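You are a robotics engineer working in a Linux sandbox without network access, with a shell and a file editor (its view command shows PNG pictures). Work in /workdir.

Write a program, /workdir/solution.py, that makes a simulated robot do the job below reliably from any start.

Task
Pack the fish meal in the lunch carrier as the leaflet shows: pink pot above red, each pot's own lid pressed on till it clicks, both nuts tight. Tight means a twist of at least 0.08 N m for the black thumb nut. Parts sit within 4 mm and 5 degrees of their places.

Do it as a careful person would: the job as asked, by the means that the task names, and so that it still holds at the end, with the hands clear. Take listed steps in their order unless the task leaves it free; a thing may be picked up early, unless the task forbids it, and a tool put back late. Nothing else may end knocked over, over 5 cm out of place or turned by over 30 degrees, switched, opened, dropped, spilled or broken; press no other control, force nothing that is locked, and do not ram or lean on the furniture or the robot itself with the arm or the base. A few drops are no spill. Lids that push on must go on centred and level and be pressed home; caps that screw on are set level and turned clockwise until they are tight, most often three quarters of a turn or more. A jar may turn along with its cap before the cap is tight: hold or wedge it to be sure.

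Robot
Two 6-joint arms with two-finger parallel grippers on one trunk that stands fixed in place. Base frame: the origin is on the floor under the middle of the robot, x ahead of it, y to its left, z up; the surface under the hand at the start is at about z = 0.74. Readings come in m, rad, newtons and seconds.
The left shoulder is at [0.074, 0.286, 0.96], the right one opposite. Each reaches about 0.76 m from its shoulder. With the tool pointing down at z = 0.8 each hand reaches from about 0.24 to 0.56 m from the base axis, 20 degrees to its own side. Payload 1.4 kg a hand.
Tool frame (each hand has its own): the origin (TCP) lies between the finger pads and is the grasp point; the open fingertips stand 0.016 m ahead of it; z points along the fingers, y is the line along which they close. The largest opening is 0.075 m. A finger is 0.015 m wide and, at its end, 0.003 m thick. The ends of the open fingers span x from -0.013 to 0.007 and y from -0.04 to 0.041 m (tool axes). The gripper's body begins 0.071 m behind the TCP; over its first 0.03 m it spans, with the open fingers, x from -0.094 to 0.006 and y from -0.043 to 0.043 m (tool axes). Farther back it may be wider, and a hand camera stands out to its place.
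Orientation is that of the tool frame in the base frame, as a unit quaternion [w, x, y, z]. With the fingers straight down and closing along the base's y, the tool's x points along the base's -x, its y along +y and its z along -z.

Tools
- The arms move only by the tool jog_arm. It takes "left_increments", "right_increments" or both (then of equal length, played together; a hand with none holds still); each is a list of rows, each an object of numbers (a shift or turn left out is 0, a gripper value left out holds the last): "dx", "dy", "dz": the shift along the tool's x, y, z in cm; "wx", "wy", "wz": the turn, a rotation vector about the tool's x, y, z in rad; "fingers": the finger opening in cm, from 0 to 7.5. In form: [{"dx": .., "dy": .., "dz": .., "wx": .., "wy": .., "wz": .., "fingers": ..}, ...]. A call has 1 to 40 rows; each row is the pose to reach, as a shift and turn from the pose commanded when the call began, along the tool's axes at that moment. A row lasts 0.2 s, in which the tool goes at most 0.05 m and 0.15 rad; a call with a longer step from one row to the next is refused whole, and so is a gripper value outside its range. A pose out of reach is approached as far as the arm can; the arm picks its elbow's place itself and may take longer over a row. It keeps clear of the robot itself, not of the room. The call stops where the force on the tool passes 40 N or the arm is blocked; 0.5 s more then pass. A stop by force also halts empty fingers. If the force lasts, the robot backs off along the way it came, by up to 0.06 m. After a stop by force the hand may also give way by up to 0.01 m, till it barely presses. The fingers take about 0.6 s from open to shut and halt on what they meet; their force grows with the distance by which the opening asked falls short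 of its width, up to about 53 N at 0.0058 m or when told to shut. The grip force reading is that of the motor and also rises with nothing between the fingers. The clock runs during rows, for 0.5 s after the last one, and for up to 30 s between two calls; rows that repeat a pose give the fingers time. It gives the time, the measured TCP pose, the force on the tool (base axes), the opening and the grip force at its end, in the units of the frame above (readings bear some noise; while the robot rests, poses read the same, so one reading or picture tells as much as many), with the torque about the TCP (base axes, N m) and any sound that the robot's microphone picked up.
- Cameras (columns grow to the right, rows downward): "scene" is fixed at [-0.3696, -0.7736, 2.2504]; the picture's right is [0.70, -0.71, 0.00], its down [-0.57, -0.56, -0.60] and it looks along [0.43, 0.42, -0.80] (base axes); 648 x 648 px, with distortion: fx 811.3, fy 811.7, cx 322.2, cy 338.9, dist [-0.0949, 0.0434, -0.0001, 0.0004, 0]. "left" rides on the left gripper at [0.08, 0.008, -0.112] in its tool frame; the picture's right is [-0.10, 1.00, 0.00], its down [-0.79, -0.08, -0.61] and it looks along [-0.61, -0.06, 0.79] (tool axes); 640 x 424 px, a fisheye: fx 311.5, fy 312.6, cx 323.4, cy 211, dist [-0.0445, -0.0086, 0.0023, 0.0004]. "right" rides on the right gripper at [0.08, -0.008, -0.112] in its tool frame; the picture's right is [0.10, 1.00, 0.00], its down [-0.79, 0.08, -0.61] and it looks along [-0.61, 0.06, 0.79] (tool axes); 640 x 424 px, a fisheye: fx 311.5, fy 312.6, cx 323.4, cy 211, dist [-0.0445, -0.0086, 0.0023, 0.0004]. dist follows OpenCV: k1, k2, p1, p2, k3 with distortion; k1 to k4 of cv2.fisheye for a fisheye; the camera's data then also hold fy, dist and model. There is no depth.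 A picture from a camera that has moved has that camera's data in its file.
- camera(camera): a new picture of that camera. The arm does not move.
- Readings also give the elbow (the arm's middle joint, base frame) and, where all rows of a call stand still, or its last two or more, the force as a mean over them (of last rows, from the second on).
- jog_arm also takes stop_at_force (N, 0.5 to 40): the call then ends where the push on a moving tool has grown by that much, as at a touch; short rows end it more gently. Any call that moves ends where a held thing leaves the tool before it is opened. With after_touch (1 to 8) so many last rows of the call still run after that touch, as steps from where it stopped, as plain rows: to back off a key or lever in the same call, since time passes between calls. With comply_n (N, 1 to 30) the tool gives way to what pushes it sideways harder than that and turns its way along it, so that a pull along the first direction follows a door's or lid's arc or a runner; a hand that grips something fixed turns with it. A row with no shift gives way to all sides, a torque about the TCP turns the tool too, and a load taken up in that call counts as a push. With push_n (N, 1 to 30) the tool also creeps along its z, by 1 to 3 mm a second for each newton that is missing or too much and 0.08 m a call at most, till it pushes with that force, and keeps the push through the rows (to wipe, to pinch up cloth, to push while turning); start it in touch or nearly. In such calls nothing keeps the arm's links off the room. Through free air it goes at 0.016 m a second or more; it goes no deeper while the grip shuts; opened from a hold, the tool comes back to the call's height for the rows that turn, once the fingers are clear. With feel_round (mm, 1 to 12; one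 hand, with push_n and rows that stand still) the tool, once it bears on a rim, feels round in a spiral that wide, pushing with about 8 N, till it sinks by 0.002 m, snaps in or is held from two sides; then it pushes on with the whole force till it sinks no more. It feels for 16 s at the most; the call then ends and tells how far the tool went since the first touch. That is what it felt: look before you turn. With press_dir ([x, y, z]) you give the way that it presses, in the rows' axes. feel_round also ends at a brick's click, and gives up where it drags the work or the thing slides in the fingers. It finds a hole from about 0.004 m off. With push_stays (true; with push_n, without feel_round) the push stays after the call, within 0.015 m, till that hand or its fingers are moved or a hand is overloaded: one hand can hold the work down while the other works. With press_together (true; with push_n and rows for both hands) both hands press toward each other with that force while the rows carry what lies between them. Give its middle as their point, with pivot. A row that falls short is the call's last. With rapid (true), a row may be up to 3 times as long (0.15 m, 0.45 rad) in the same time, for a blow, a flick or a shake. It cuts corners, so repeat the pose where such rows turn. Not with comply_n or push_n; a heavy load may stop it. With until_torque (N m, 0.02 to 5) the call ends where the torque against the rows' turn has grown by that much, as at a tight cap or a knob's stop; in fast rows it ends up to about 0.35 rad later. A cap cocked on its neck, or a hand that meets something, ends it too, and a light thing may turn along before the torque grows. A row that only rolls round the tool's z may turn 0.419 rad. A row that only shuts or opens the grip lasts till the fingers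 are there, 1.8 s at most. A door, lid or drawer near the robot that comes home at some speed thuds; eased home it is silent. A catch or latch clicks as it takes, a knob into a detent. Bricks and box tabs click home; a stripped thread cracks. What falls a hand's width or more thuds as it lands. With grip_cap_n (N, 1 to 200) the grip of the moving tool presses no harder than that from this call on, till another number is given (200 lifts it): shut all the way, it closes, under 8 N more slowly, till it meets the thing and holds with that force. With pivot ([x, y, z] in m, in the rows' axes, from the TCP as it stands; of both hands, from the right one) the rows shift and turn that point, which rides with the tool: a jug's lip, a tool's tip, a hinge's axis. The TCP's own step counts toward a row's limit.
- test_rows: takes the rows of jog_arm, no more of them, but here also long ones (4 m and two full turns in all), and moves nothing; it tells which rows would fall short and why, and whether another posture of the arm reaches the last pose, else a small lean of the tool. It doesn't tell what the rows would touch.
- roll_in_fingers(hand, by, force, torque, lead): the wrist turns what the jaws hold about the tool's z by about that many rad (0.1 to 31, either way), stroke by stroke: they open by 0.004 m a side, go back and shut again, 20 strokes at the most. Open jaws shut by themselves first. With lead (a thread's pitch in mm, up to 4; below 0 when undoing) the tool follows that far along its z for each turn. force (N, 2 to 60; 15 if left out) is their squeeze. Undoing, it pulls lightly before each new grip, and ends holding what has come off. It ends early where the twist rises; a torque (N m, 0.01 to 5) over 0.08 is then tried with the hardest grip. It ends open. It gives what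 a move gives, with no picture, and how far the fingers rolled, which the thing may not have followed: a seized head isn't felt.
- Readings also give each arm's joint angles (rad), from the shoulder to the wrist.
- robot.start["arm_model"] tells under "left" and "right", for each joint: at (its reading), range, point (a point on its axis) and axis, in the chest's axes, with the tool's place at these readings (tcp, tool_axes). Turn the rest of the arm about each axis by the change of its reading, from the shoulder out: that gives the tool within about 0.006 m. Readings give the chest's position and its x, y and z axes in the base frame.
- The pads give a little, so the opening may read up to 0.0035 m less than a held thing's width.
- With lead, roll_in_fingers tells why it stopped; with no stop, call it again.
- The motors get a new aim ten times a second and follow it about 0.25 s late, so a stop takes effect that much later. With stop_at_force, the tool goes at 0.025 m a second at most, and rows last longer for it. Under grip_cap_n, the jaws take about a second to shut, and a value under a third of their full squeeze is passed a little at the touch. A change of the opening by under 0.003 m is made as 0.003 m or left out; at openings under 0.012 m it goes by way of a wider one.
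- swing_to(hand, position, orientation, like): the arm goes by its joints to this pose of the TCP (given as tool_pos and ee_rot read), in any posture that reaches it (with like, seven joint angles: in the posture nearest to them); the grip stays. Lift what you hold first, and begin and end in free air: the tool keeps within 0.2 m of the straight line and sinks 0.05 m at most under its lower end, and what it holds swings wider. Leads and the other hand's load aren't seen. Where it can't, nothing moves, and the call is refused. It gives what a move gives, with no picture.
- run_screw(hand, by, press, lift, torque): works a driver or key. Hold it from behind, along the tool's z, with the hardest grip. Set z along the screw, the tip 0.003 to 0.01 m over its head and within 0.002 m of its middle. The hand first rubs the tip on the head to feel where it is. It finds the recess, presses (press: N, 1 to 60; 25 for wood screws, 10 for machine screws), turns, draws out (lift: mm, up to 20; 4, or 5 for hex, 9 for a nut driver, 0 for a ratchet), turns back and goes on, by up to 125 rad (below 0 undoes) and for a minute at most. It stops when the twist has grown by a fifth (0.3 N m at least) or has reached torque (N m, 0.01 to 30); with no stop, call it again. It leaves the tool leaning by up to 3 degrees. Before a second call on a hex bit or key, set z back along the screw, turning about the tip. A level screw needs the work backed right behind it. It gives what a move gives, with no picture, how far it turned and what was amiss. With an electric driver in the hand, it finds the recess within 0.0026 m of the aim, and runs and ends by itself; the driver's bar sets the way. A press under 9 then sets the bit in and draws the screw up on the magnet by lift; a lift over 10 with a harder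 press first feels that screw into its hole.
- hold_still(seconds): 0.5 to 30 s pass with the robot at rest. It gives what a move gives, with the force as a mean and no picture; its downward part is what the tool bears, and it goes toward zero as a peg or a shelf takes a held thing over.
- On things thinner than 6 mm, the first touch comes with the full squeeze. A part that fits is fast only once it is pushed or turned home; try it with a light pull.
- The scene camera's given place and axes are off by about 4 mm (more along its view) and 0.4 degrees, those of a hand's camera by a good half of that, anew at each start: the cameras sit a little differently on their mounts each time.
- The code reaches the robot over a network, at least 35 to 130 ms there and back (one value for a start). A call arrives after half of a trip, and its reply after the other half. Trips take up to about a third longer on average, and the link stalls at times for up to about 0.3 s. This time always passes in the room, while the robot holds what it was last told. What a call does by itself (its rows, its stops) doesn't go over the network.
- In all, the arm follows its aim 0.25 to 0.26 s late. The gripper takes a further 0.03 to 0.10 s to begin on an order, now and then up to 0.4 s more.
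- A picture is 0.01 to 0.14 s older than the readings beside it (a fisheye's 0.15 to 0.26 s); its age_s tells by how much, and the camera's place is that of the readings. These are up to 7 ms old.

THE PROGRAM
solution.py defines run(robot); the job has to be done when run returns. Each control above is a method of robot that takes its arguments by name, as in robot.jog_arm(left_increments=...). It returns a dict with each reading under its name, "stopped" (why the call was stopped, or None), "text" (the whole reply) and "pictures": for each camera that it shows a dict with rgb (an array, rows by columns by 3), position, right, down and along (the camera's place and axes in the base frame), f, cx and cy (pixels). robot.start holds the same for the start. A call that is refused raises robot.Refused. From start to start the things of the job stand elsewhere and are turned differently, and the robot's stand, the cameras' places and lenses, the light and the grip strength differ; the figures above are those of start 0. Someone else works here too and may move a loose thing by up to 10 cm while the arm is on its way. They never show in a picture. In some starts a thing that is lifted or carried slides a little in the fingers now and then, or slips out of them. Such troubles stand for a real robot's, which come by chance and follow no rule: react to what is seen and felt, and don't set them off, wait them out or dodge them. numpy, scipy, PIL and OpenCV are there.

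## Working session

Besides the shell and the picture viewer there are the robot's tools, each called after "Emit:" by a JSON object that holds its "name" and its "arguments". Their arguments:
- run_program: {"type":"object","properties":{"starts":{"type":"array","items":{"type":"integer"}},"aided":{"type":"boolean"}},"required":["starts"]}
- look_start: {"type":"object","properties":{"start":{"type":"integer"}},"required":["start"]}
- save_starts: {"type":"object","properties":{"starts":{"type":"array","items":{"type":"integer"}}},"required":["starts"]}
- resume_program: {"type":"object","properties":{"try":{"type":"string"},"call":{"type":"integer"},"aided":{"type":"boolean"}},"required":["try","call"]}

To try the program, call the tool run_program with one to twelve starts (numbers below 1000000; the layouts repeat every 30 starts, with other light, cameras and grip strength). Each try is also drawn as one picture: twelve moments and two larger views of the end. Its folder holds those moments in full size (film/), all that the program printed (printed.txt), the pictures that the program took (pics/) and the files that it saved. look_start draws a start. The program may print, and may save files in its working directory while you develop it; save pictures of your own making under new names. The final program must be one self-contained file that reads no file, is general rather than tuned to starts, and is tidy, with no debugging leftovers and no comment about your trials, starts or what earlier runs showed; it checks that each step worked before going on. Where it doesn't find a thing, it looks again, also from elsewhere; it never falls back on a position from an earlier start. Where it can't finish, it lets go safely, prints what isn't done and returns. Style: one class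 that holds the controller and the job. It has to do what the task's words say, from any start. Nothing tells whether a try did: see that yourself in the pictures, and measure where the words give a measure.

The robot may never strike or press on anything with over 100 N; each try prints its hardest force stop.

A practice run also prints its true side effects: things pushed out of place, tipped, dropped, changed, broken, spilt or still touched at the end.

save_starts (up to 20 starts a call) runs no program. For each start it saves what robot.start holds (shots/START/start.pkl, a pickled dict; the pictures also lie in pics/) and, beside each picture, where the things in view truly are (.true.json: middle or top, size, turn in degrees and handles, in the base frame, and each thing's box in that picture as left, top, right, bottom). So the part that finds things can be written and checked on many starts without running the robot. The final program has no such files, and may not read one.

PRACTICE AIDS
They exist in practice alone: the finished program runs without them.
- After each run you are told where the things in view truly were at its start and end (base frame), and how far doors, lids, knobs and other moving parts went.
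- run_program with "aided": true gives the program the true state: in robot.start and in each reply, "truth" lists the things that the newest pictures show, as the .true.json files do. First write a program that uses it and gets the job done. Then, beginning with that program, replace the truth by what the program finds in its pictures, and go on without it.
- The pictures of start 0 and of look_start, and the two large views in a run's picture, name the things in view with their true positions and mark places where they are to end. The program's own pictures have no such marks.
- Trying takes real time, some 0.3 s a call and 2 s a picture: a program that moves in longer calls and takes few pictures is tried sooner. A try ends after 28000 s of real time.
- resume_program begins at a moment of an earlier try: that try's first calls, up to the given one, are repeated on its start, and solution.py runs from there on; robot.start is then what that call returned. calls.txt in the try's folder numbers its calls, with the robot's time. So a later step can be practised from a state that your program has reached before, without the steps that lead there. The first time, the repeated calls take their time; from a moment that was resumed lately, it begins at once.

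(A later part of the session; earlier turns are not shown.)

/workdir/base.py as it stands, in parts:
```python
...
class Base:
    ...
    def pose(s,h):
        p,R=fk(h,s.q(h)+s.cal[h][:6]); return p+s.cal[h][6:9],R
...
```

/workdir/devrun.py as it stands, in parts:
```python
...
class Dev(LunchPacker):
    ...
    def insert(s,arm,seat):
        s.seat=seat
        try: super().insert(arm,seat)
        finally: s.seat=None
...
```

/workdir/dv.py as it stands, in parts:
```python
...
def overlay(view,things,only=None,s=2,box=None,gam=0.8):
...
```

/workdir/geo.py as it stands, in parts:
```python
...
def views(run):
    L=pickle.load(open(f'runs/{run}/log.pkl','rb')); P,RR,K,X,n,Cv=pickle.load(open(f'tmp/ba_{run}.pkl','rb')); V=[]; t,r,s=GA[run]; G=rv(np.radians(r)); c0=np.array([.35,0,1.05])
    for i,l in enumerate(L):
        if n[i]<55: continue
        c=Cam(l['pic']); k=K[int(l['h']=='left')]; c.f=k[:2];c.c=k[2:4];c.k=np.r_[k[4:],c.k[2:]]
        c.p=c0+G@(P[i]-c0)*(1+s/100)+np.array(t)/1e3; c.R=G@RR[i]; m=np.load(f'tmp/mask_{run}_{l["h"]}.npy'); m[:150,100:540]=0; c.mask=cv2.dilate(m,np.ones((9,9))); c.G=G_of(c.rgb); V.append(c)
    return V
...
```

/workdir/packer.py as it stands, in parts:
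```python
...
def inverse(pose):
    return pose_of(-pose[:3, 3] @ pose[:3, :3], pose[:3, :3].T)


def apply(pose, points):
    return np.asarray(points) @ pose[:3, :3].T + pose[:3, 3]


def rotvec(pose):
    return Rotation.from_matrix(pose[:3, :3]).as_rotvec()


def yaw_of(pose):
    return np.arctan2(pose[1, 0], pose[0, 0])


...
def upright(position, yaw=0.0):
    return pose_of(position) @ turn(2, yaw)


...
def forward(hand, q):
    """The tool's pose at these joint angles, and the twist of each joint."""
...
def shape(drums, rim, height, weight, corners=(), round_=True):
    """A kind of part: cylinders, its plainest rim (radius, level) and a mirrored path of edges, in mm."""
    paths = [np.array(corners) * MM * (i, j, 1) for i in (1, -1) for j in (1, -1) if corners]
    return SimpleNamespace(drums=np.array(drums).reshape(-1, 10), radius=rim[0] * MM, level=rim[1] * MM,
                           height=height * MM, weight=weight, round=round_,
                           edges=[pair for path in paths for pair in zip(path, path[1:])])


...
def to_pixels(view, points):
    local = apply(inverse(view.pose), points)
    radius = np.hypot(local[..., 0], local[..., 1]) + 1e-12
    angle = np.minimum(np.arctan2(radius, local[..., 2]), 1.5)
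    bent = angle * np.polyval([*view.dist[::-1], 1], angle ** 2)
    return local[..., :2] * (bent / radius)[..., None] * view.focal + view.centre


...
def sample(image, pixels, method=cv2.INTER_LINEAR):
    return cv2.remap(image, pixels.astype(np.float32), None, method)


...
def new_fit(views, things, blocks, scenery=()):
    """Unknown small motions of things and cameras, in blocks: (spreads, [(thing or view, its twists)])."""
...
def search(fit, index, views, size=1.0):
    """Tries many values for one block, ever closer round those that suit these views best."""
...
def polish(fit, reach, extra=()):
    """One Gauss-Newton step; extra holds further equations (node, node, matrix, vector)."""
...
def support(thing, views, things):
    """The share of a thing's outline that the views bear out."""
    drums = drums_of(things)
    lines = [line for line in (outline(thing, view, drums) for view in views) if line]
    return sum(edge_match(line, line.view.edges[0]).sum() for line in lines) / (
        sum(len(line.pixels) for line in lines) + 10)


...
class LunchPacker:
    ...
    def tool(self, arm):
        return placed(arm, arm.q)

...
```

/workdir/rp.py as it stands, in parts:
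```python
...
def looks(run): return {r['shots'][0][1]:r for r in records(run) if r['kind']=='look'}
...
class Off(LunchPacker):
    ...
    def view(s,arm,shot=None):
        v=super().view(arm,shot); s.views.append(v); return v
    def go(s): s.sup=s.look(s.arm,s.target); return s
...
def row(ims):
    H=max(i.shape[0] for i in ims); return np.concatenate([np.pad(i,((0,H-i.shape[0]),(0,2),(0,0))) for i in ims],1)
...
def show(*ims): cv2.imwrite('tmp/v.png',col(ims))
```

View /workdir/tmp/v.png

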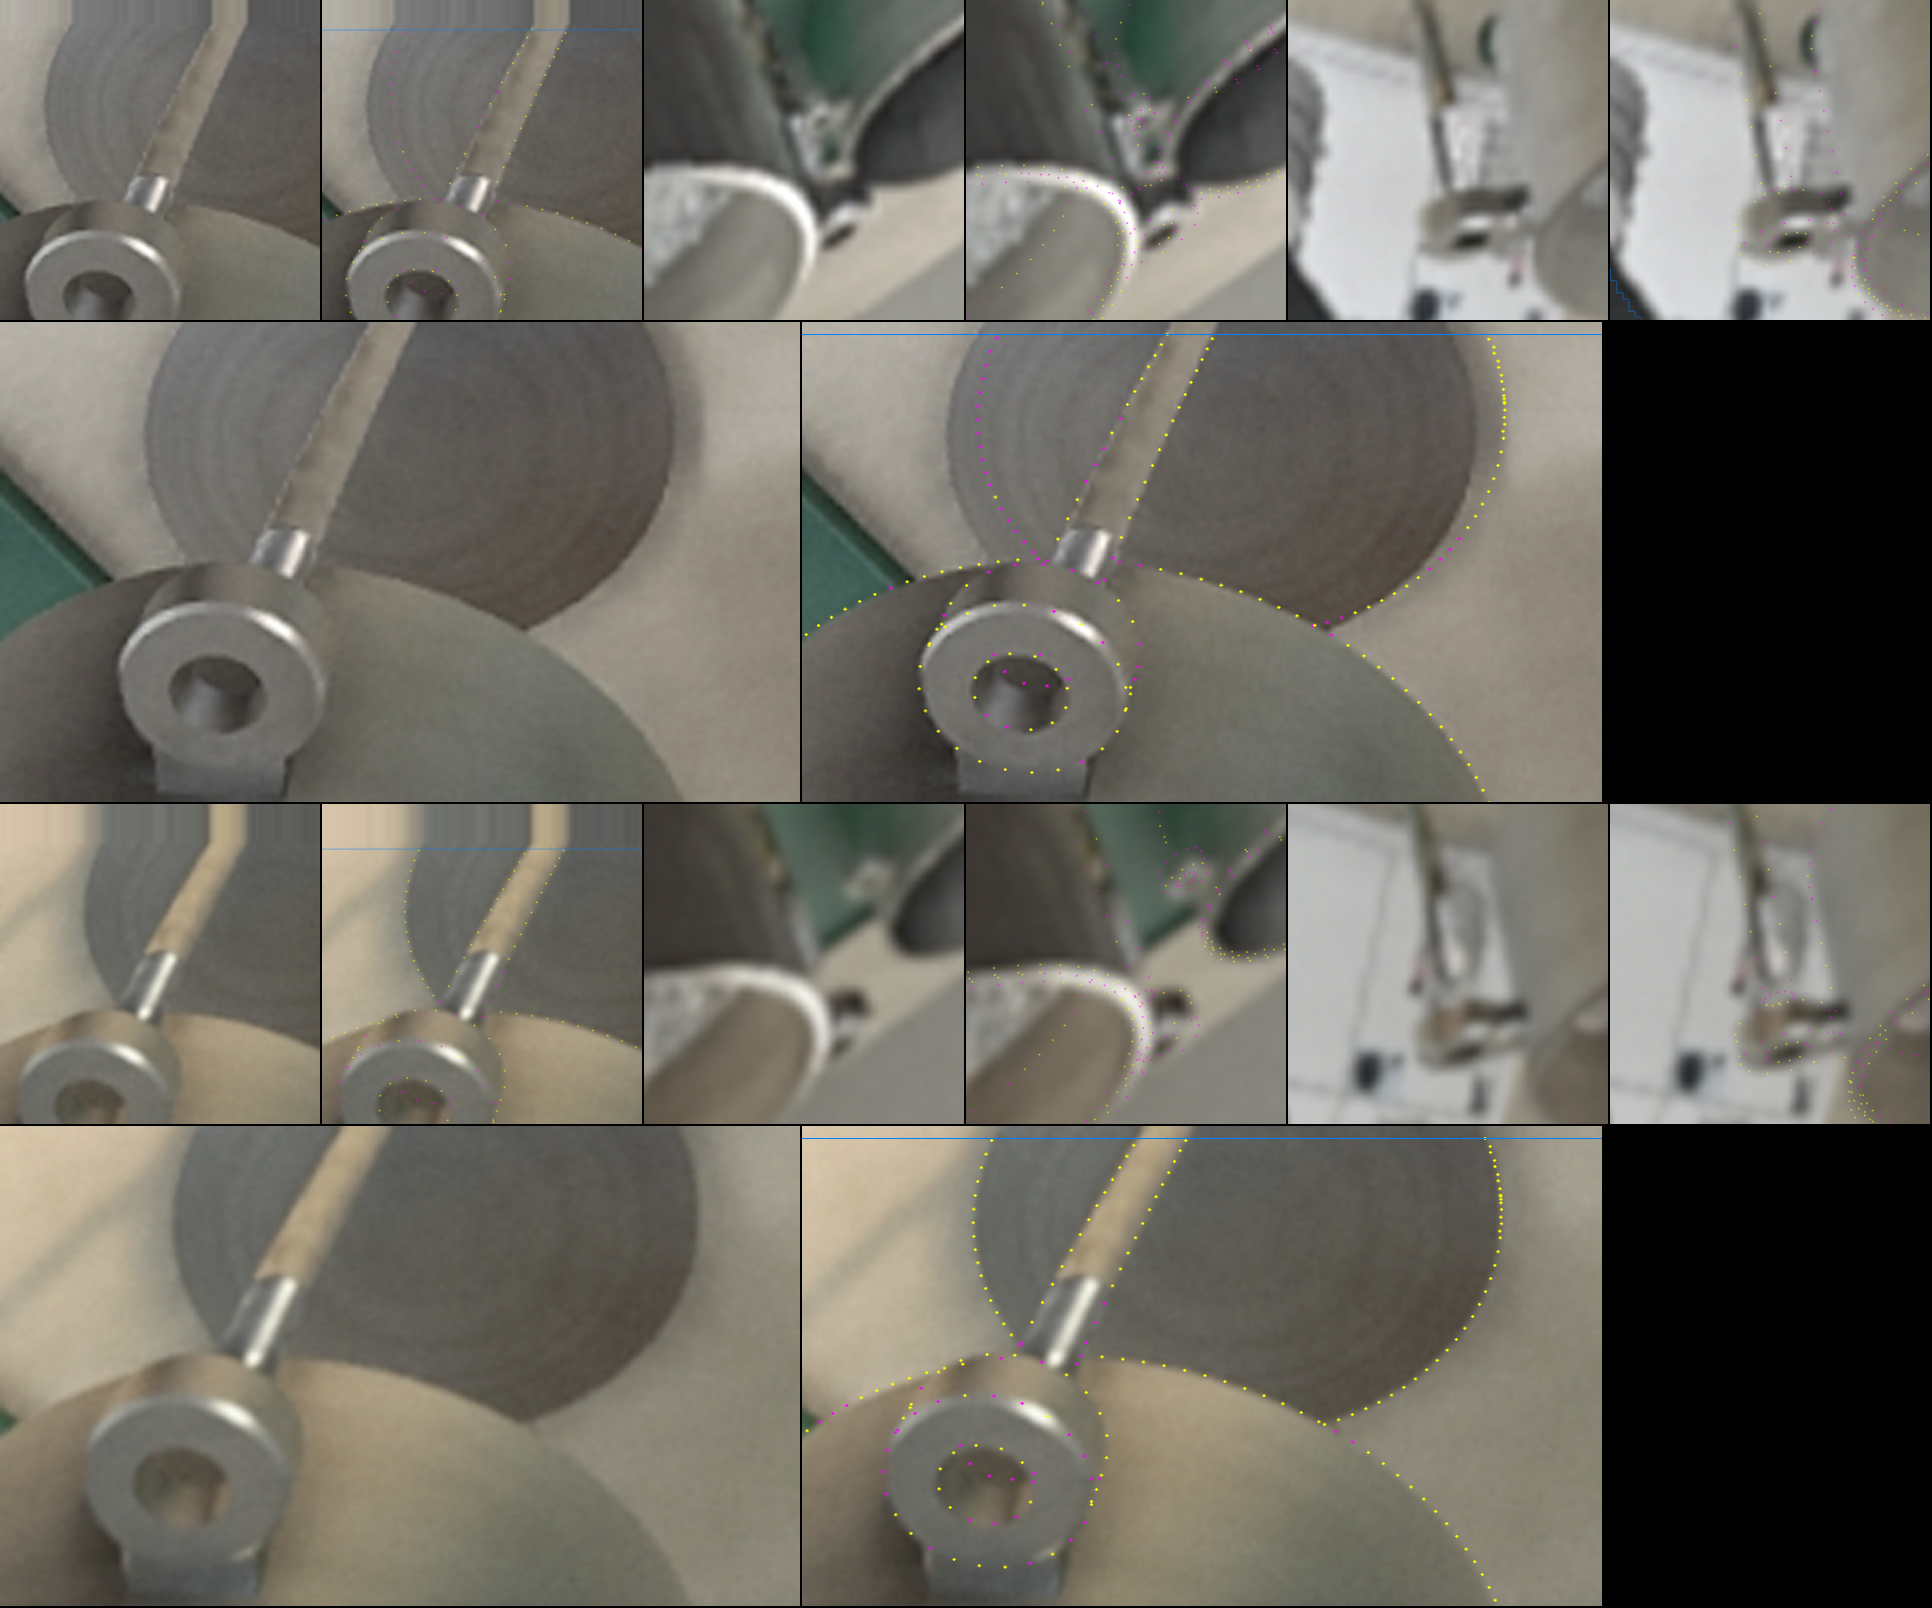

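```bash
cd /workdir && grep -B12 -A9 "STEP 3" runs/019_start9/live.txt | cut -c1-170; cat > t14.py <<'E'
"""true camera pose from static loose things (dev)"""
from rp import *
import sys,vis
def truecam(o,v,things):
    fit=new_fit([v],things,[(np.r_[np.array([.3,.3,.3,.8,.8,.8])*DEG,.002,.002,.002],[(v,np.c_[forward(v.arm.hand,v.q)[1],np.eye(6)[:,:3]])])],[o.arm.held] if o.arm.held else [])
    for sz in (1,.7,.4): search(fit,0,[v],sz)
    for r in (1.5,1,1,.7): polish(fit,r)
    return fit
run=sys.argv[1]
for k in list(looks(run))[:int(sys.argv[2])]:
    o=Off(run,k); v=o.view(o.arm); P0=v.pose.copy()
    if o.arm.held: o.arm.held.pose=o.tool(o.arm)@o.arm.grasp
    things=[t for t in o.things if t is not o.arm.held and not t.seat and t.kind!='frame']
    fit=truecam(o,v,things); T0=o.tool(o.arm); T1=v.pose@inverse(P0)@T0
    print(k,o.arm.hand,o.arm.held and o.arm.held.kind,'tcp',np.round(T0[:3,3],2),'dq',np.round(fit.values[:6]/DEG,1),'dTCP',np.round((T1-T0)[:3,3]*1e3,1),'drot',np.round(rotvec(T1@inverse(T0))/DEG,1),'sup %.2f'%np.mean(sorted([support(t,[v],o.things) for t in things])[-4:]))
E
python t14.py 019_start9 22
```

```text
[52 119s]   home 3 calls [-0.  -0.5 -0.2] [0.  0.1 0.2] trim [ 2.4 -7.8  4.5 -7.1  3.  -1.1]
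[53 119s]   look r #18 frame sup 0.47 moved [-0.2  0.7  0.5] 0.1 z 742.9 tilt 1.1 || T [ 8.7 -3.6  3.3] tilt 0 (2s)
[60 125s]   steer 7 calls True [ 1.4 -0.   4. ] [-0.  -0.3  0.1] F [1.8 1.8 1.3]
[62 127s]   home 2 calls [-0.9 -0.1 -0.1] [-0.   0.2 -0.1] trim [ 3.4  0.2 -5.1  5.3  0.7  5.2]
[63 127s]   look r #19 frame sup 0.48 moved [-0.6 -0.4  3. ] -0.3 z 745.8 tilt 0.9 || T [ 8.5 -3.7  6.3] tilt 0 (2s)
[64 128s]   grip 5.5 force 56.2
[66 130s]   look r #20 - sup 0.48 | held 0.48 [-0.1 -1.8 -0.9] [ 1.3  0.1 -0.3] tilt 2.4 (3s)
[68 133s]   look r #21 - sup 0.57 | held 0.57 [-3.9 -0.3  3. ] [ 0.4 -1.1  1.2] tilt 0.9 (3s)
[72 136s]   home 4 calls [-0.4  0.4 -1.2] [-0.1  0.1  0.3] trim [  4.8   2.   -5.3 -14.2 -13.8  -0.9]
[77 141s]   steer 5 calls False [ 2.7  2.5 14.5] [ 1.1 -0.5 -0.2] F [ 1.6 -0.8  2.7]
[86 148s]   steer 7 calls True [ 0.3  0.2 -2.1] [ 0.2 -0.2  0. ] F [0.4 0.1 0.1]
[87 148s]   look r #22 frame sup 0.47 moved [-0.5  3.   1.4] 4.9 z 741.4 tilt 1.1 || T [11.   3.1  1.9] tilt 0 (2s)
[87 148s] STEP 3 fit_part rice tier real 304
[90 154s]  plan rice tier left [474. 450.]  cost 0.2 pitch 22 hd -24 -> -22
[93 160s]   look l #23 rice tier sup 0.42 moved [0.1 0.9 0.1] 0.2 z 743.4 tilt 0.2 || T [11.4 -2.4 -0.6] tilt 0 (3s)
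[95 162s]   home 2 calls [-0.2  0.3 -0.8] [-0.  -0.   0.2] trim [-1.4  4.4  2.6 -5.1 -1.6  1.9]
[96 162s]   look l #24 rice tier sup 0.42 moved [-0.4  1.7 -0.2] 0.1 z 743.2 tilt 0.4 || T [10.9 -0.7 -0.8] tilt 0 (3s)
[101 167s]   steer 5 calls True [-1.  -0.1  0. ] [-0.   0.3 -0.1] F [ 2.3  1.6 -0.5]
[102 168s]   home 1 calls [-0.6 -0.5 -0.4] [-0.   0.3 -0.1] trim [-1.   8.1 -4.6  0.1 -0.3 -2.2]
[103 168s]   look l #25 rice tier sup 0.42 moved [-0.6 -0.7  0.7] 0.0 z 743.9 tilt 0.5 || T [10.5 -1.4 -0.1] tilt 0 (2s)
[104 169s]   grip 4.4 force 55.8
[106 171s]   look l #26 - sup 0.41 | held 0.41 [0.9 1.4 0. ] [0.6 0.1 0.5] tilt 0.9 (3s)
17 right None tcp [0.49 0.01 0.98] dq [0.2 0.1 0.1 0.4 0.6 0.1] dTCP [-0.1  1.1 -0.6] drot [-0.8  0.1 -0.1] sup 0.47
18 right None tcp [0.49 0.01 0.95] dq [ 0.1  0.1  0.1  0.3  0.5 -0. ] dTCP [ 0.3 -0.1 -1.4] drot [-0.7  0.1 -0.1] sup 0.50
19 right None tcp [0.49 0.01 0.91] dq [ 0.1  0.2  0.1  0.3  0.5 -0.1] dTCP [-0.1 -0.7 -2.2] drot [-0.8  0.2 -0.1] sup 0.52
20 right frame tcp [0.48 0.01 0.93] dq [ 0.1  0.2  0.1  0.4  0.7 -0.2] dTCP [ 0.  -1.2 -2.9] drot [-1.   0.2 -0. ] sup 0.54
21 right frame tcp [ 0.38 -0.    0.92] dq [-0.   0.2  0.1  0.3  0.7 -0.3] dTCP [ 0.6 -3.4 -3. ] drot [-0.9 -0.1 -0. ] sup 0.54
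22 right None tcp [0.39 0.01 0.97] dq [ 0.   0.1  0.1  0.3  0.5 -0.2] dTCP [-0.1 -1.8 -2.3] drot [-0.7  0.   0. ] sup 0.50
23 left None tcp [0.49 0.51 0.85] dq [ 0.   0.1  0.   0.1 -0.1  0. ] dTCP [ 0.3 -0.6 -0.5] drot [-0.2  0.1 -0. ] sup 0.49
24 left None tcp [0.49 0.51 0.82] dq [ 0.1  0.  -0.   0.5  0.  -0. ] dTCP [ 0.5 -1.2  0.5] drot [-0.2  0.4 -0.1] sup 0.50
25 left None tcp [0.49 0.51 0.79] dq [-0.1  0.1 -0.   0.4 -0.1 -0.1] dTCP [ 0.1  1.3 -0.7] drot [-0.3  0.4  0. ] sup 0.44
26 left rice tier tcp [0.49 0.51 0.8 ] dq [ 0.1  0.1  0.1  0.2 -0.3  0. ] dTCP [-0.4 -2.1 -1.9] drot [-0.4  0.2 -0.1] sup 0.48
27 left rice tier tcp [0.36 0.12 0.99] dq [0.1 0.  0.  0.3 0.6 0.1] dTCP [-1.1  0.2 -0.3] drot [ 0.6 -0.   0.2] sup 0.52
29 left rice tier tcp [0.36 0.11 0.95] dq [ 0.   0.   0.1  0.3  0.5 -0. ] dTCP [-0.9  1.2 -0.9] drot [0.6 0.1 0.1] sup 0.53
31 left rice tier tcp [0.36 0.11 0.94] dq [ 0.1  0.   0.1  0.1  0.4 -0.1] dTCP [-1.1  1.2 -1. ] drot [ 0.5 -0.  -0.1] sup 0.53
33 left rice tier tcp [0.36 0.12 0.94] dq [ 0.  -0.   0.1  0.1  0.4 -0. ] dTCP [-1.1  1.6 -1. ] drot [ 0.4 -0.1  0.1] sup 0.53
35 left rice tier tcp [0.36 0.12 0.94] dq [ 0.2  0.   0.1  0.2  0.5 -0.2] dTCP [-1.6  0.2 -0.7] drot [ 0.6 -0.  -0.2] sup 0.52
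37 left rice tier tcp [0.36 0.11 0.94] dq [ 0.   0.   0.1  0.1  0.2 -0.2] dTCP [-0.8  1.  -0.9] drot [ 0.3  0.1 -0.1] sup 0.53
39 left rice tier tcp [0.36 0.12 0.95] dq [ 0.   0.   0.1  0.1  0.4 -0.1] dTCP [-0.6  1.1 -1. ] drot [ 0.5  0.  -0. ] sup 0.53
41 left rice tier tcp [0.36 0.12 0.95] dq [-0.   0.   0.1  0.2  0.4 -0.1] dTCP [-0.5  1.8 -1. ] drot [0.5 0.  0.1] sup 0.53
43 left rice tier tcp [0.36 0.12 0.94] dq [ 0.2  0.1  0.1  0.3  0.6 -0. ] dTCP [-1.5  0.2 -0.9] drot [0.7 0.  0. ] sup 0.53
45 left rice tier tcp [0.36 0.11 0.94] dq [ 0.1  0.   0.   0.2  0.5 -0.1] dTCP [-1.1  0.6 -0.8] drot [ 0.6  0.  -0.1] sup 0.52
47 left rice tier tcp [0.36 0.12 0.94] dq [ 0.1  0.   0.1  0.1  0.4 -0.2] dTCP [-1.   0.7 -1. ] drot [ 0.5 -0.  -0.1] sup 0.53
49 left rice tier tcp [0.36 0.12 0.94] dq [ 0.1  0.   0.1  0.2  0.4 -0.1] dTCP [-1.   1.1 -1. ] drot [0.5 0.  0. ] sup 0.53
```

```bash
cd /workdir && python - <<'E'
import sys; sys.path.insert(0,'/workdir')
from rp import *
for run in ('019_start9','019_start3'):
  for k in list(looks(run))[:24]:
    o=Off(run,k,True); F=[t for t in o.things if t.kind=='frame'][0]; T=[t for t in o.T if t['name']=='carrier frame']; H=[t for t in o.T if t['name']=='rice tier']; R=[t for t in o.things if t.kind=='rice tier'][0]
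    if T: print(k,o.arm.hand,'frame yaw',round(yaw_of(F.pose)/DEG,1),T[0]['yaw'],'tilt',np.round(rotvec(F.pose@inverse(upright(UP,yaw_of(F.pose))))/DEG,1)[:2],T[0]['tilt'],'pos',np.round((apply(F.pose,[0,0,.0935])-T[0]['centre'])*1e3,1), '| tier',round(yaw_of(R.pose)/DEG,1),H and H[0]['yaw'],H and np.round((apply(R.pose,[0,0,.025])-H[0]['centre'])*1e3,1))
R=[]
for k in (19,21,22):
    o=Off('019_start9',k).go(); R.append(overlay(o.views[0],o.things,s=1.5))
o=Off('019_start9',27).go()
show(row(R[:2]),row([R[2],overlay(o.views[0],o.things,s=1.5)]))
E
```

```text
17 right frame yaw 93.5 94.0 tilt [ 1.  -0.4] 0 pos [ 8.9 -4.2  2.8] | tier 136.0 -44.0 [11.4 -3.3 -0.7]
18 right frame yaw 93.6 94.0 tilt [ 1.  -0.3] 0 pos [ 8.7 -3.6  3.3] | tier 136.0 -44.0 [11.4 -3.3 -0.7]
19 right frame yaw 93.2 94.0 tilt [ 0.9 -0.1] 0 pos [ 8.5 -3.7  6.3] | tier 136.0 -44.0 [11.4 -3.3 -0.7]
20 right frame yaw 93.0 93.0 tilt [-1.7  1.7] 3 pos [ 8.1 -2.9  8.2] | tier 136.0 -44.0 [11.4 -3.3 -0.7]
21 right frame yaw 131.1 131.0 tilt [-0.8  0.5] 2 pos [ 7.7 -1.4  7.5] | tier 136.0 -44.0 [11.4 -3.3 -0.7]
22 right frame yaw 137.6 135.0 tilt [1.  0.5] 0 pos [11.   3.1  1.9] | tier 136.0 -44.0 [11.4 -3.3 -0.7]
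23 left frame yaw 137.6 135.0 tilt [1.  0.5] 0 pos [11.   3.1  1.9] | tier 136.2 -44.0 [11.4 -2.4 -0.6]
24 left frame yaw 137.6 135.0 tilt [1.  0.5] 0 pos [11.   3.1  1.9] | tier 136.3 -44.0 [10.9 -0.7 -0.8]
25 left frame yaw 137.6 135.0 tilt [1.  0.5] 0 pos [11.   3.1  1.9] | tier 136.3 -44.0 [10.5 -1.4 -0.1]
26 left frame yaw 137.6 135.0 tilt [1.  0.5] 0 pos [11.   3.1  1.9] | tier 135.7 -44.0 [10.8 -1.7  0.2]
27 left frame yaw 136.7 135.0 tilt [0.4 0.2] 0 pos [10.8 -1.8  1.2] | tier 137.0 -43.0 [10.8 -4.4  3.2]
29 left frame yaw 136.8 135.0 tilt [ 0.7 -0. ] 0 pos [11.8 -2.3  1.3] | tier 136.6 -43.0 [10.6 -6.   3.3]
31 left frame yaw 138.3 135.0 tilt [0.  0.2] 0 pos [12.2 -0.9  0.1] | tier 136.7 -43.0 [10.3 -5.2  3.5]
33 left frame yaw 137.6 135.0 tilt [0.4 0.5] 0 pos [11.6 -1.7  1.5] | tier 138.6 -41.0 [10.  -5.5  3.2]
35 left frame yaw 137.5 135.0 tilt [0.5 0.4] 0 pos [11.8 -0.8  1.8] | tier 137.4 -42.0 [11.1 -3.9  2.8]
37 left frame yaw 139.1 135.0 tilt [0.5 0.7] 1 pos [13.1 -0.1 -1.5] | tier 137.5 -42.0 [10.7 -4.8  2.5]
39 left frame yaw 138.0 135.0 tilt [0.3 0.1] 0 pos [12.3 -1.9 -0.5] | tier 139.4 -40.0 [10.3 -6.1  3.4]
41 left frame yaw 137.4 135.0 tilt [0.1 0.2] 0 pos [11.1 -2.7  0. ] | tier 138.3 -41.0 [10.4 -6.   2.8]
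43 left frame yaw 136.8 135.0 tilt [ 0.8 -0. ] 0 pos [11.8 -2.6  1.8] | tier 137.3 -42.0 [10.4 -4.9  3. ]
45 left frame yaw 137.2 135.0 tilt [0.4 0.3] 0 pos [11.7 -1.9  1.4] | tier 136.7 -43.0 [10.5 -4.7  2.5]
47 left frame yaw 137.2 135.0 tilt [0.4 0.4] 0 pos [11.2 -1.2  2.5] | tier 136.9 -43.0 [10.4 -4.6  3.3]
49 left frame yaw 138.2 135.0 tilt [0.3 0.5] 0 pos [11.6 -0.5  3.4] | tier 137.3 -42.0 [10.3 -5.1  3.4]
51 left frame yaw 138.7 135.0 tilt [0.1 0.7] 0 pos [12.1  0.6  4.4] | tier 138.1 -42.0 [10.7 -4.2  2.9]
53 left frame yaw 137.4 135.0 tilt [0.4 0.4] 2 pos [13.3  1.   0.5] | tier 138.5 -41.0 [10.8 -4.3  2.7]
17 right frame yaw 84.5 -96.0 tilt [ 0.4 -0.7] 0 pos [-8.2  0.9  2.8] | tier 137.8 -42.0 [-10.7   2.3  -0.4]
18 right frame yaw 85.0 -96.0 tilt [ 0.3 -0.6] 0 pos [-7.3  0.9  2.6] | tier 137.8 -42.0 [-10.7   2.3  -0.4]
19 right frame yaw 85.8 -96.0 tilt [ 0.2 -0.2] 0 pos [-4.8  0.1  2.8] | tier 137.8 -42.0 [-10.7   2.3  -0.4]
20 right frame yaw 86.1 -96.0 tilt [-1.5  2.6] 3 pos [-3.8  1.1  3.5] | tier 137.8 -42.0 [-10.7   2.3  -0.4]
21 right frame yaw 131.9 -50.0 tilt [-2.1  1.6] 3 pos [-8.8  3.1  5.3] | tier 137.8 -42.0 [-10.7   2.3  -0.4]
22 right frame yaw 134.7 -47.0 tilt [0.4 0.1] 0 pos [-9.3  3.8  3.4] | tier 137.8 -42.0 [-10.7   2.3  -0.4]
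23 left frame yaw 134.7 -47.0 tilt [0.4 0.1] 0 pos [-9.3  3.8  3.4] | tier 137.9 -42.0 [-9.4  3.1 -0.2]
24 left frame yaw 134.7 -47.0 tilt [0.4 0.1] 0 pos [-9.3  3.8  3.4] | tier 138.0 -42.0 [-10.6   3.8  -1.6]
25 left frame yaw 134.7 -47.0 tilt [0.4 0.1] 0 pos [-9.3  3.8  3.4] | tier 138.1 -42.0 [-10.9   3.8  -0.4]
26 left frame yaw 134.7 -47.0 tilt [0.4 0.1] 0 pos [-9.3  3.8  3.4] | tier 136.2 -44.0 [-9.7  1.9  1.4]
27 left frame yaw 135.0 -47.0 tilt [0.1 0.1] 0 pos [-6.5  3.6  3. ] | tier 134.7 -45.0 [-8.9 -0.8  6. ]
29 left frame yaw 135.6 -47.0 tilt [ 0.1 -0. ] 0 pos [-6.6  2.1  4. ] | tier 135.4 -45.0 [-7.7 -0.9  6.9]
31 left frame yaw 136.0 -47.0 tilt [0.3 0. ] 0 pos [-7.6  1.7  2.7] | tier 135.7 -44.0 [-9.6 -1.4  5.3]
33 left frame yaw 135.9 -47.0 tilt [0.3 0.2] 0 pos [-7.9  1.3  4.3] | tier 136.1 -44.0 [-9.3 -1.7  4.8]
35 left frame yaw 135.6 -47.0 tilt [ 0.4 -0. ] 0 pos [-8.3  2.   4.6] | tier 135.7 -44.0 [-9.9 -1.   5.9]
37 left frame yaw 135.3 -47.0 tilt [0.6 0.5] 1 pos [-7.   2.   3.1] | tier 135.7 -45.0 [-9.1  0.1  4.1]
39 left frame yaw 135.3 -47.0 tilt [ 0.4 -0.1] 0 pos [-8.5  2.1  4.7] | tier 135.4 -45.0 [-9.6 -1.1  5.7]
41 left frame yaw 135.3 -47.0 tilt [ 0.4 -0.1] 0 pos [-8.9  1.4  4.6] | tier 135.0 -45.0 [-9.9 -1.1  5.9]
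43 left frame yaw 135.5 -47.0 tilt [0.3 0.1] 0 pos [-7.5  1.8  6.1] | tier 135.3 -45.0 [-8.3 -0.3  5.7]
45 left frame yaw 135.2 -47.0 tilt [0.2 0.1] 0 pos [-7.7  1.9  6.6] | tier 135.5 -45.0 [-8.  -0.   5.6]
47 left frame yaw 135.5 -47.0 tilt [0.2 0.1] 0 pos [-7.5  1.8  5.7] | tier 135.1 -45.0 [-8.4 -0.2  5.4]
49 left frame yaw 135.6 -47.0 tilt [0.5 0.2] 0 pos [-7.3  2.7  5.2] | tier 135.6 -45.0 [-8.7 -0.4  5.7]
51 left frame yaw 135.3 -47.0 tilt [0.3 0.2] 0 pos [-8.   2.6  3. ] | tier 135.6 -45.0 [-8.6 -0.8  4.6]
53 left frame yaw 135.2 -47.0 tilt [0.3 0.1] 0 pos [-8.6  1.2  3.7] | tier 135.3 -45.0 [-9.9 -1.7  4.9]
```

View /workdir/tmp/v.png

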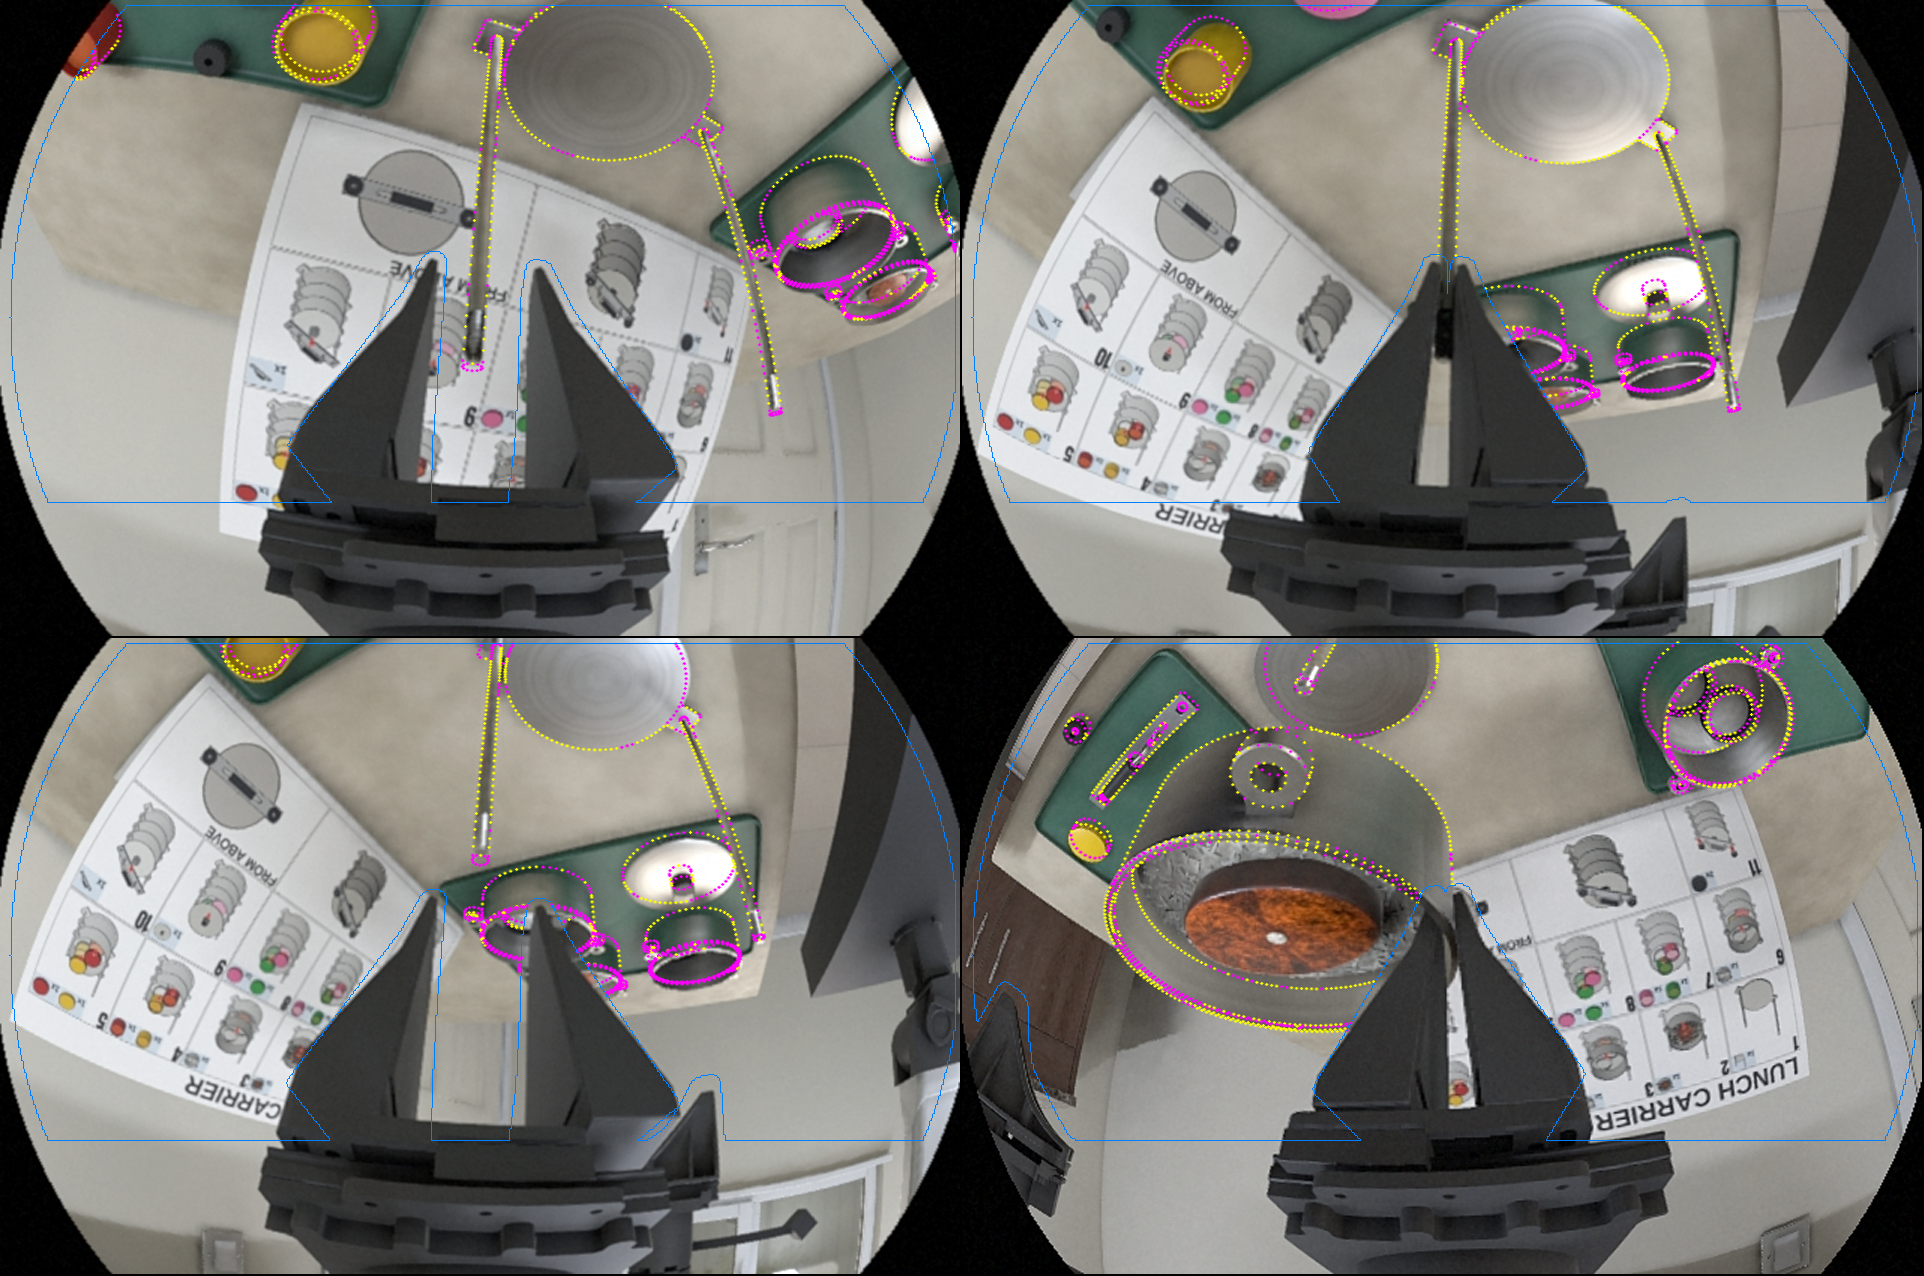

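```bash
cd /workdir && grep -h "things" runs/019_start*/live.txt | cut -c1-200; python - <<'E'
import sys; sys.path.insert(0,'/workdir')
from rp import *
def side(v,c,zr,hw=.012,s=14000):
    d=c-v.pose[:3,3]; e=np.cross(d,UP); e/=np.linalg.norm(e)
    X,Z=np.meshgrid(np.arange(-hw,hw,1/s),np.arange(zr[1],zr[0],-1/s)); uv=to_pixels(v,c+X[...,None]*e+Z[...,None]*UP)
    im=sample(v.rgb[...,::-1].copy(),uv,cv2.INTER_CUBIC); im=(255*(im/255)**.75).astype(np.uint8)
    for z in np.arange(np.ceil(zr[0]/.005),zr[1]/.005)*.005:
        u=int((zr[1]-z)*s); im[u:u+1,::6]=(0,255,255); cv2.putText(im,'%d'%round(z*1e3),(0,u-2),0,.45,(0,255,255))
    for x in(-.003,.003): im[::6,int((x+hw)*s)]=(0,255,255)
    cv2.putText(im,'el %d d %d'%(np.arcsin(-d[2]/np.linalg.norm(d))/DEG if 0 else np.arctan2(v.pose[2,3]-c[2]-zr[1],np.hypot(*d[:2]))/DEG,np.hypot(*d[:2])*1e3),(60,14),0,.5,(0,0,255))
    return im
ims=[]
for run,k in (('019_start9',18),('019_start9',19),('019_start0',18),('019_start12',18),('019_start12',19),('019_start3',18)):
    o=Off(run,k).go(); F=[t for t in o.things if t.kind=='frame'][0].pose; v=o.views[0]
    x=min((.072,-.072),key=lambda x:np.linalg.norm(apply(F,[x,0,.18])-o.tool(o.arm)[:3,3])); c=apply(F,[x,0,.18])-[0,0,.18]
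    ims.append(side(v,c,(.155,.198),.011))
show(row(ims))
E
```

```text
[42 79s]  fix {'left': array([-0.2,  0.1,  0.2, -2.2, -1.6,  4.2, -4. ,  2.8,  5.3]), 'right': array([-0.5,  0.3,  0.2,  0.8,  0. , -1.4,  3.6, -2.8,  2.6])} things 16
[42 74s]  fix {'left': array([-0.3,  0. ,  0.2,  3.7, -2.7,  2. ,  5.5,  6.5,  1.5]), 'right': array([-0.3,  0.5, -0.2,  1.8,  0.9,  1.8, -8.2, -2.2,  1.8])} things 16
[42 80s]  fix {'left': array([-0.1,  0.4,  0.2,  3.6, -0.6, -1. ,  4.5,  1.4,  1.4]), 'right': array([-0.2,  0.4, -0.2,  1.5,  0.2,  2.3, -5. , -1.8,  2.6])} things 16
[42 77s]  fix {'left': array([-0.2,  0.2,  0. , -3.6, -1.6,  1.8, -4.3,  1.2,  4.2]), 'right': array([-0.3,  0.8, -0.1, -2. ,  0.6, -4.2, -0.6,  0.2,  6.7])} things 15
```

View /workdir/tmp/v.png

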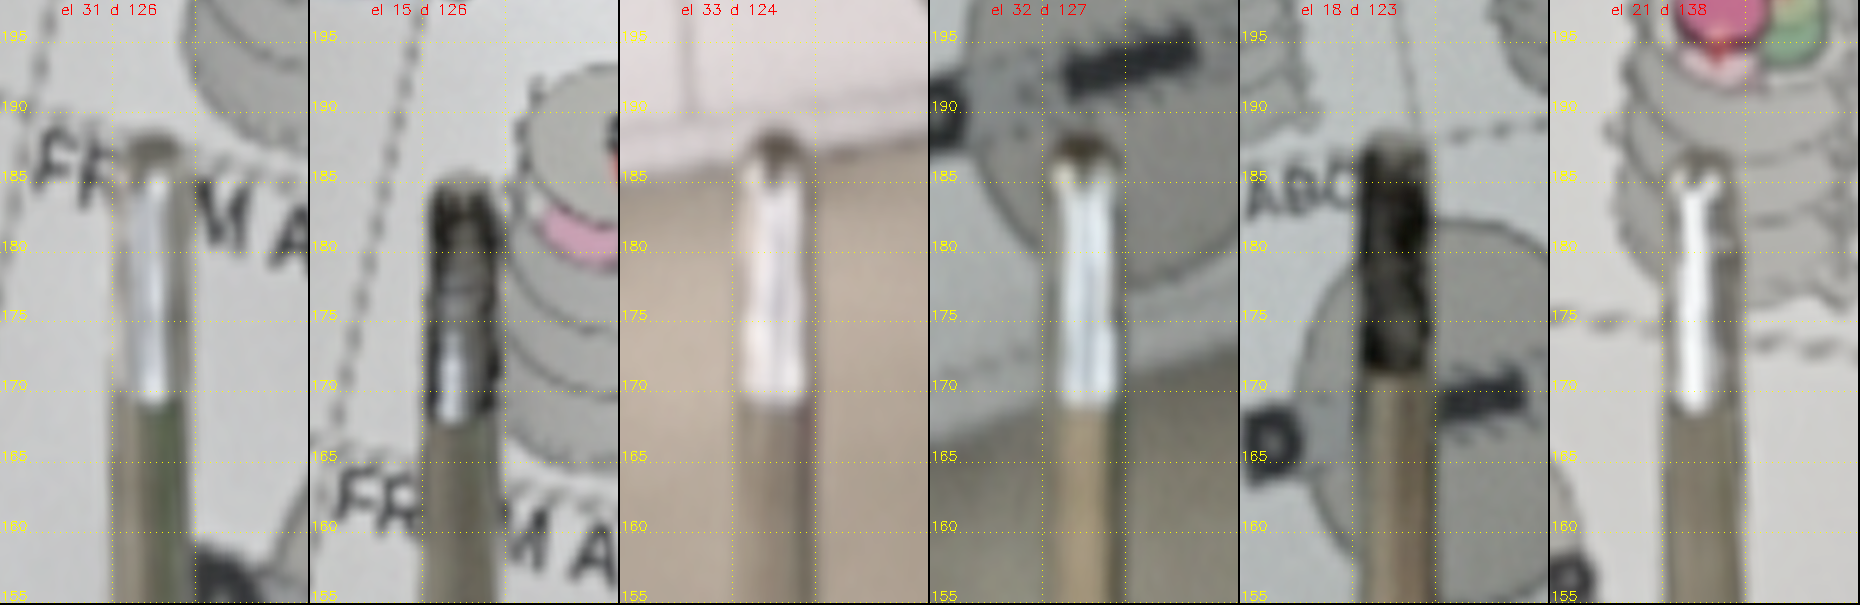

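```bash
cd /workdir && cat >> rp.py <<'E'
def plane(v,pose,z,xr,yr,s=5000,grid=.01,gam=.8,thing=None):
    X,Y=np.meshgrid(np.arange(*xr,1/s),np.arange(*yr,1/s)); uv=to_pixels(v,apply(pose,np.dstack([X,Y,0*X+z])))
    im=sample(v.rgb[...,::-1].copy(),uv,cv2.INTER_CUBIC); im=(255*(im/255)**gam).astype(np.uint8)
    for x in np.arange(np.ceil(xr[0]/grid),xr[1]/grid)*grid:
        u=int(round((x-xr[0])*s)); im[::8,u:u+1]=(0,255,255); cv2.putText(im,'%d'%round(x*1e3),(u+1,im.shape[0]-3),0,0.35,(0,255,255))
    for y in np.arange(np.ceil(yr[0]/grid),yr[1]/grid)*grid:
        u=int(round((y-yr[0])*s)); im[u:u+1,::8]=(0,255,255); cv2.putText(im,'%d'%round(y*1e3),(1,u-2),0,0.35,(0,255,255))
    return im
E
python - <<'E'
import sys; sys.path.insert(0,'/workdir')
from rp import *
ims=[]
for run,k in (('019_start9',19),('019_start9',21),('019_start12',19),('019_start0',19)):
    o=Off(run,k).go(); F=[t for t in o.things if t.kind=='frame'][0].pose; v=o.views[0]
    im=plane(v,F,.004,(-.095,.095),(-.07,.07)); cv2.circle(im,(475,350),315,(0,0,255)); ims.append(im)
show(row(ims[:2]),row(ims[2:]))
E
```

```text
(no output)
```

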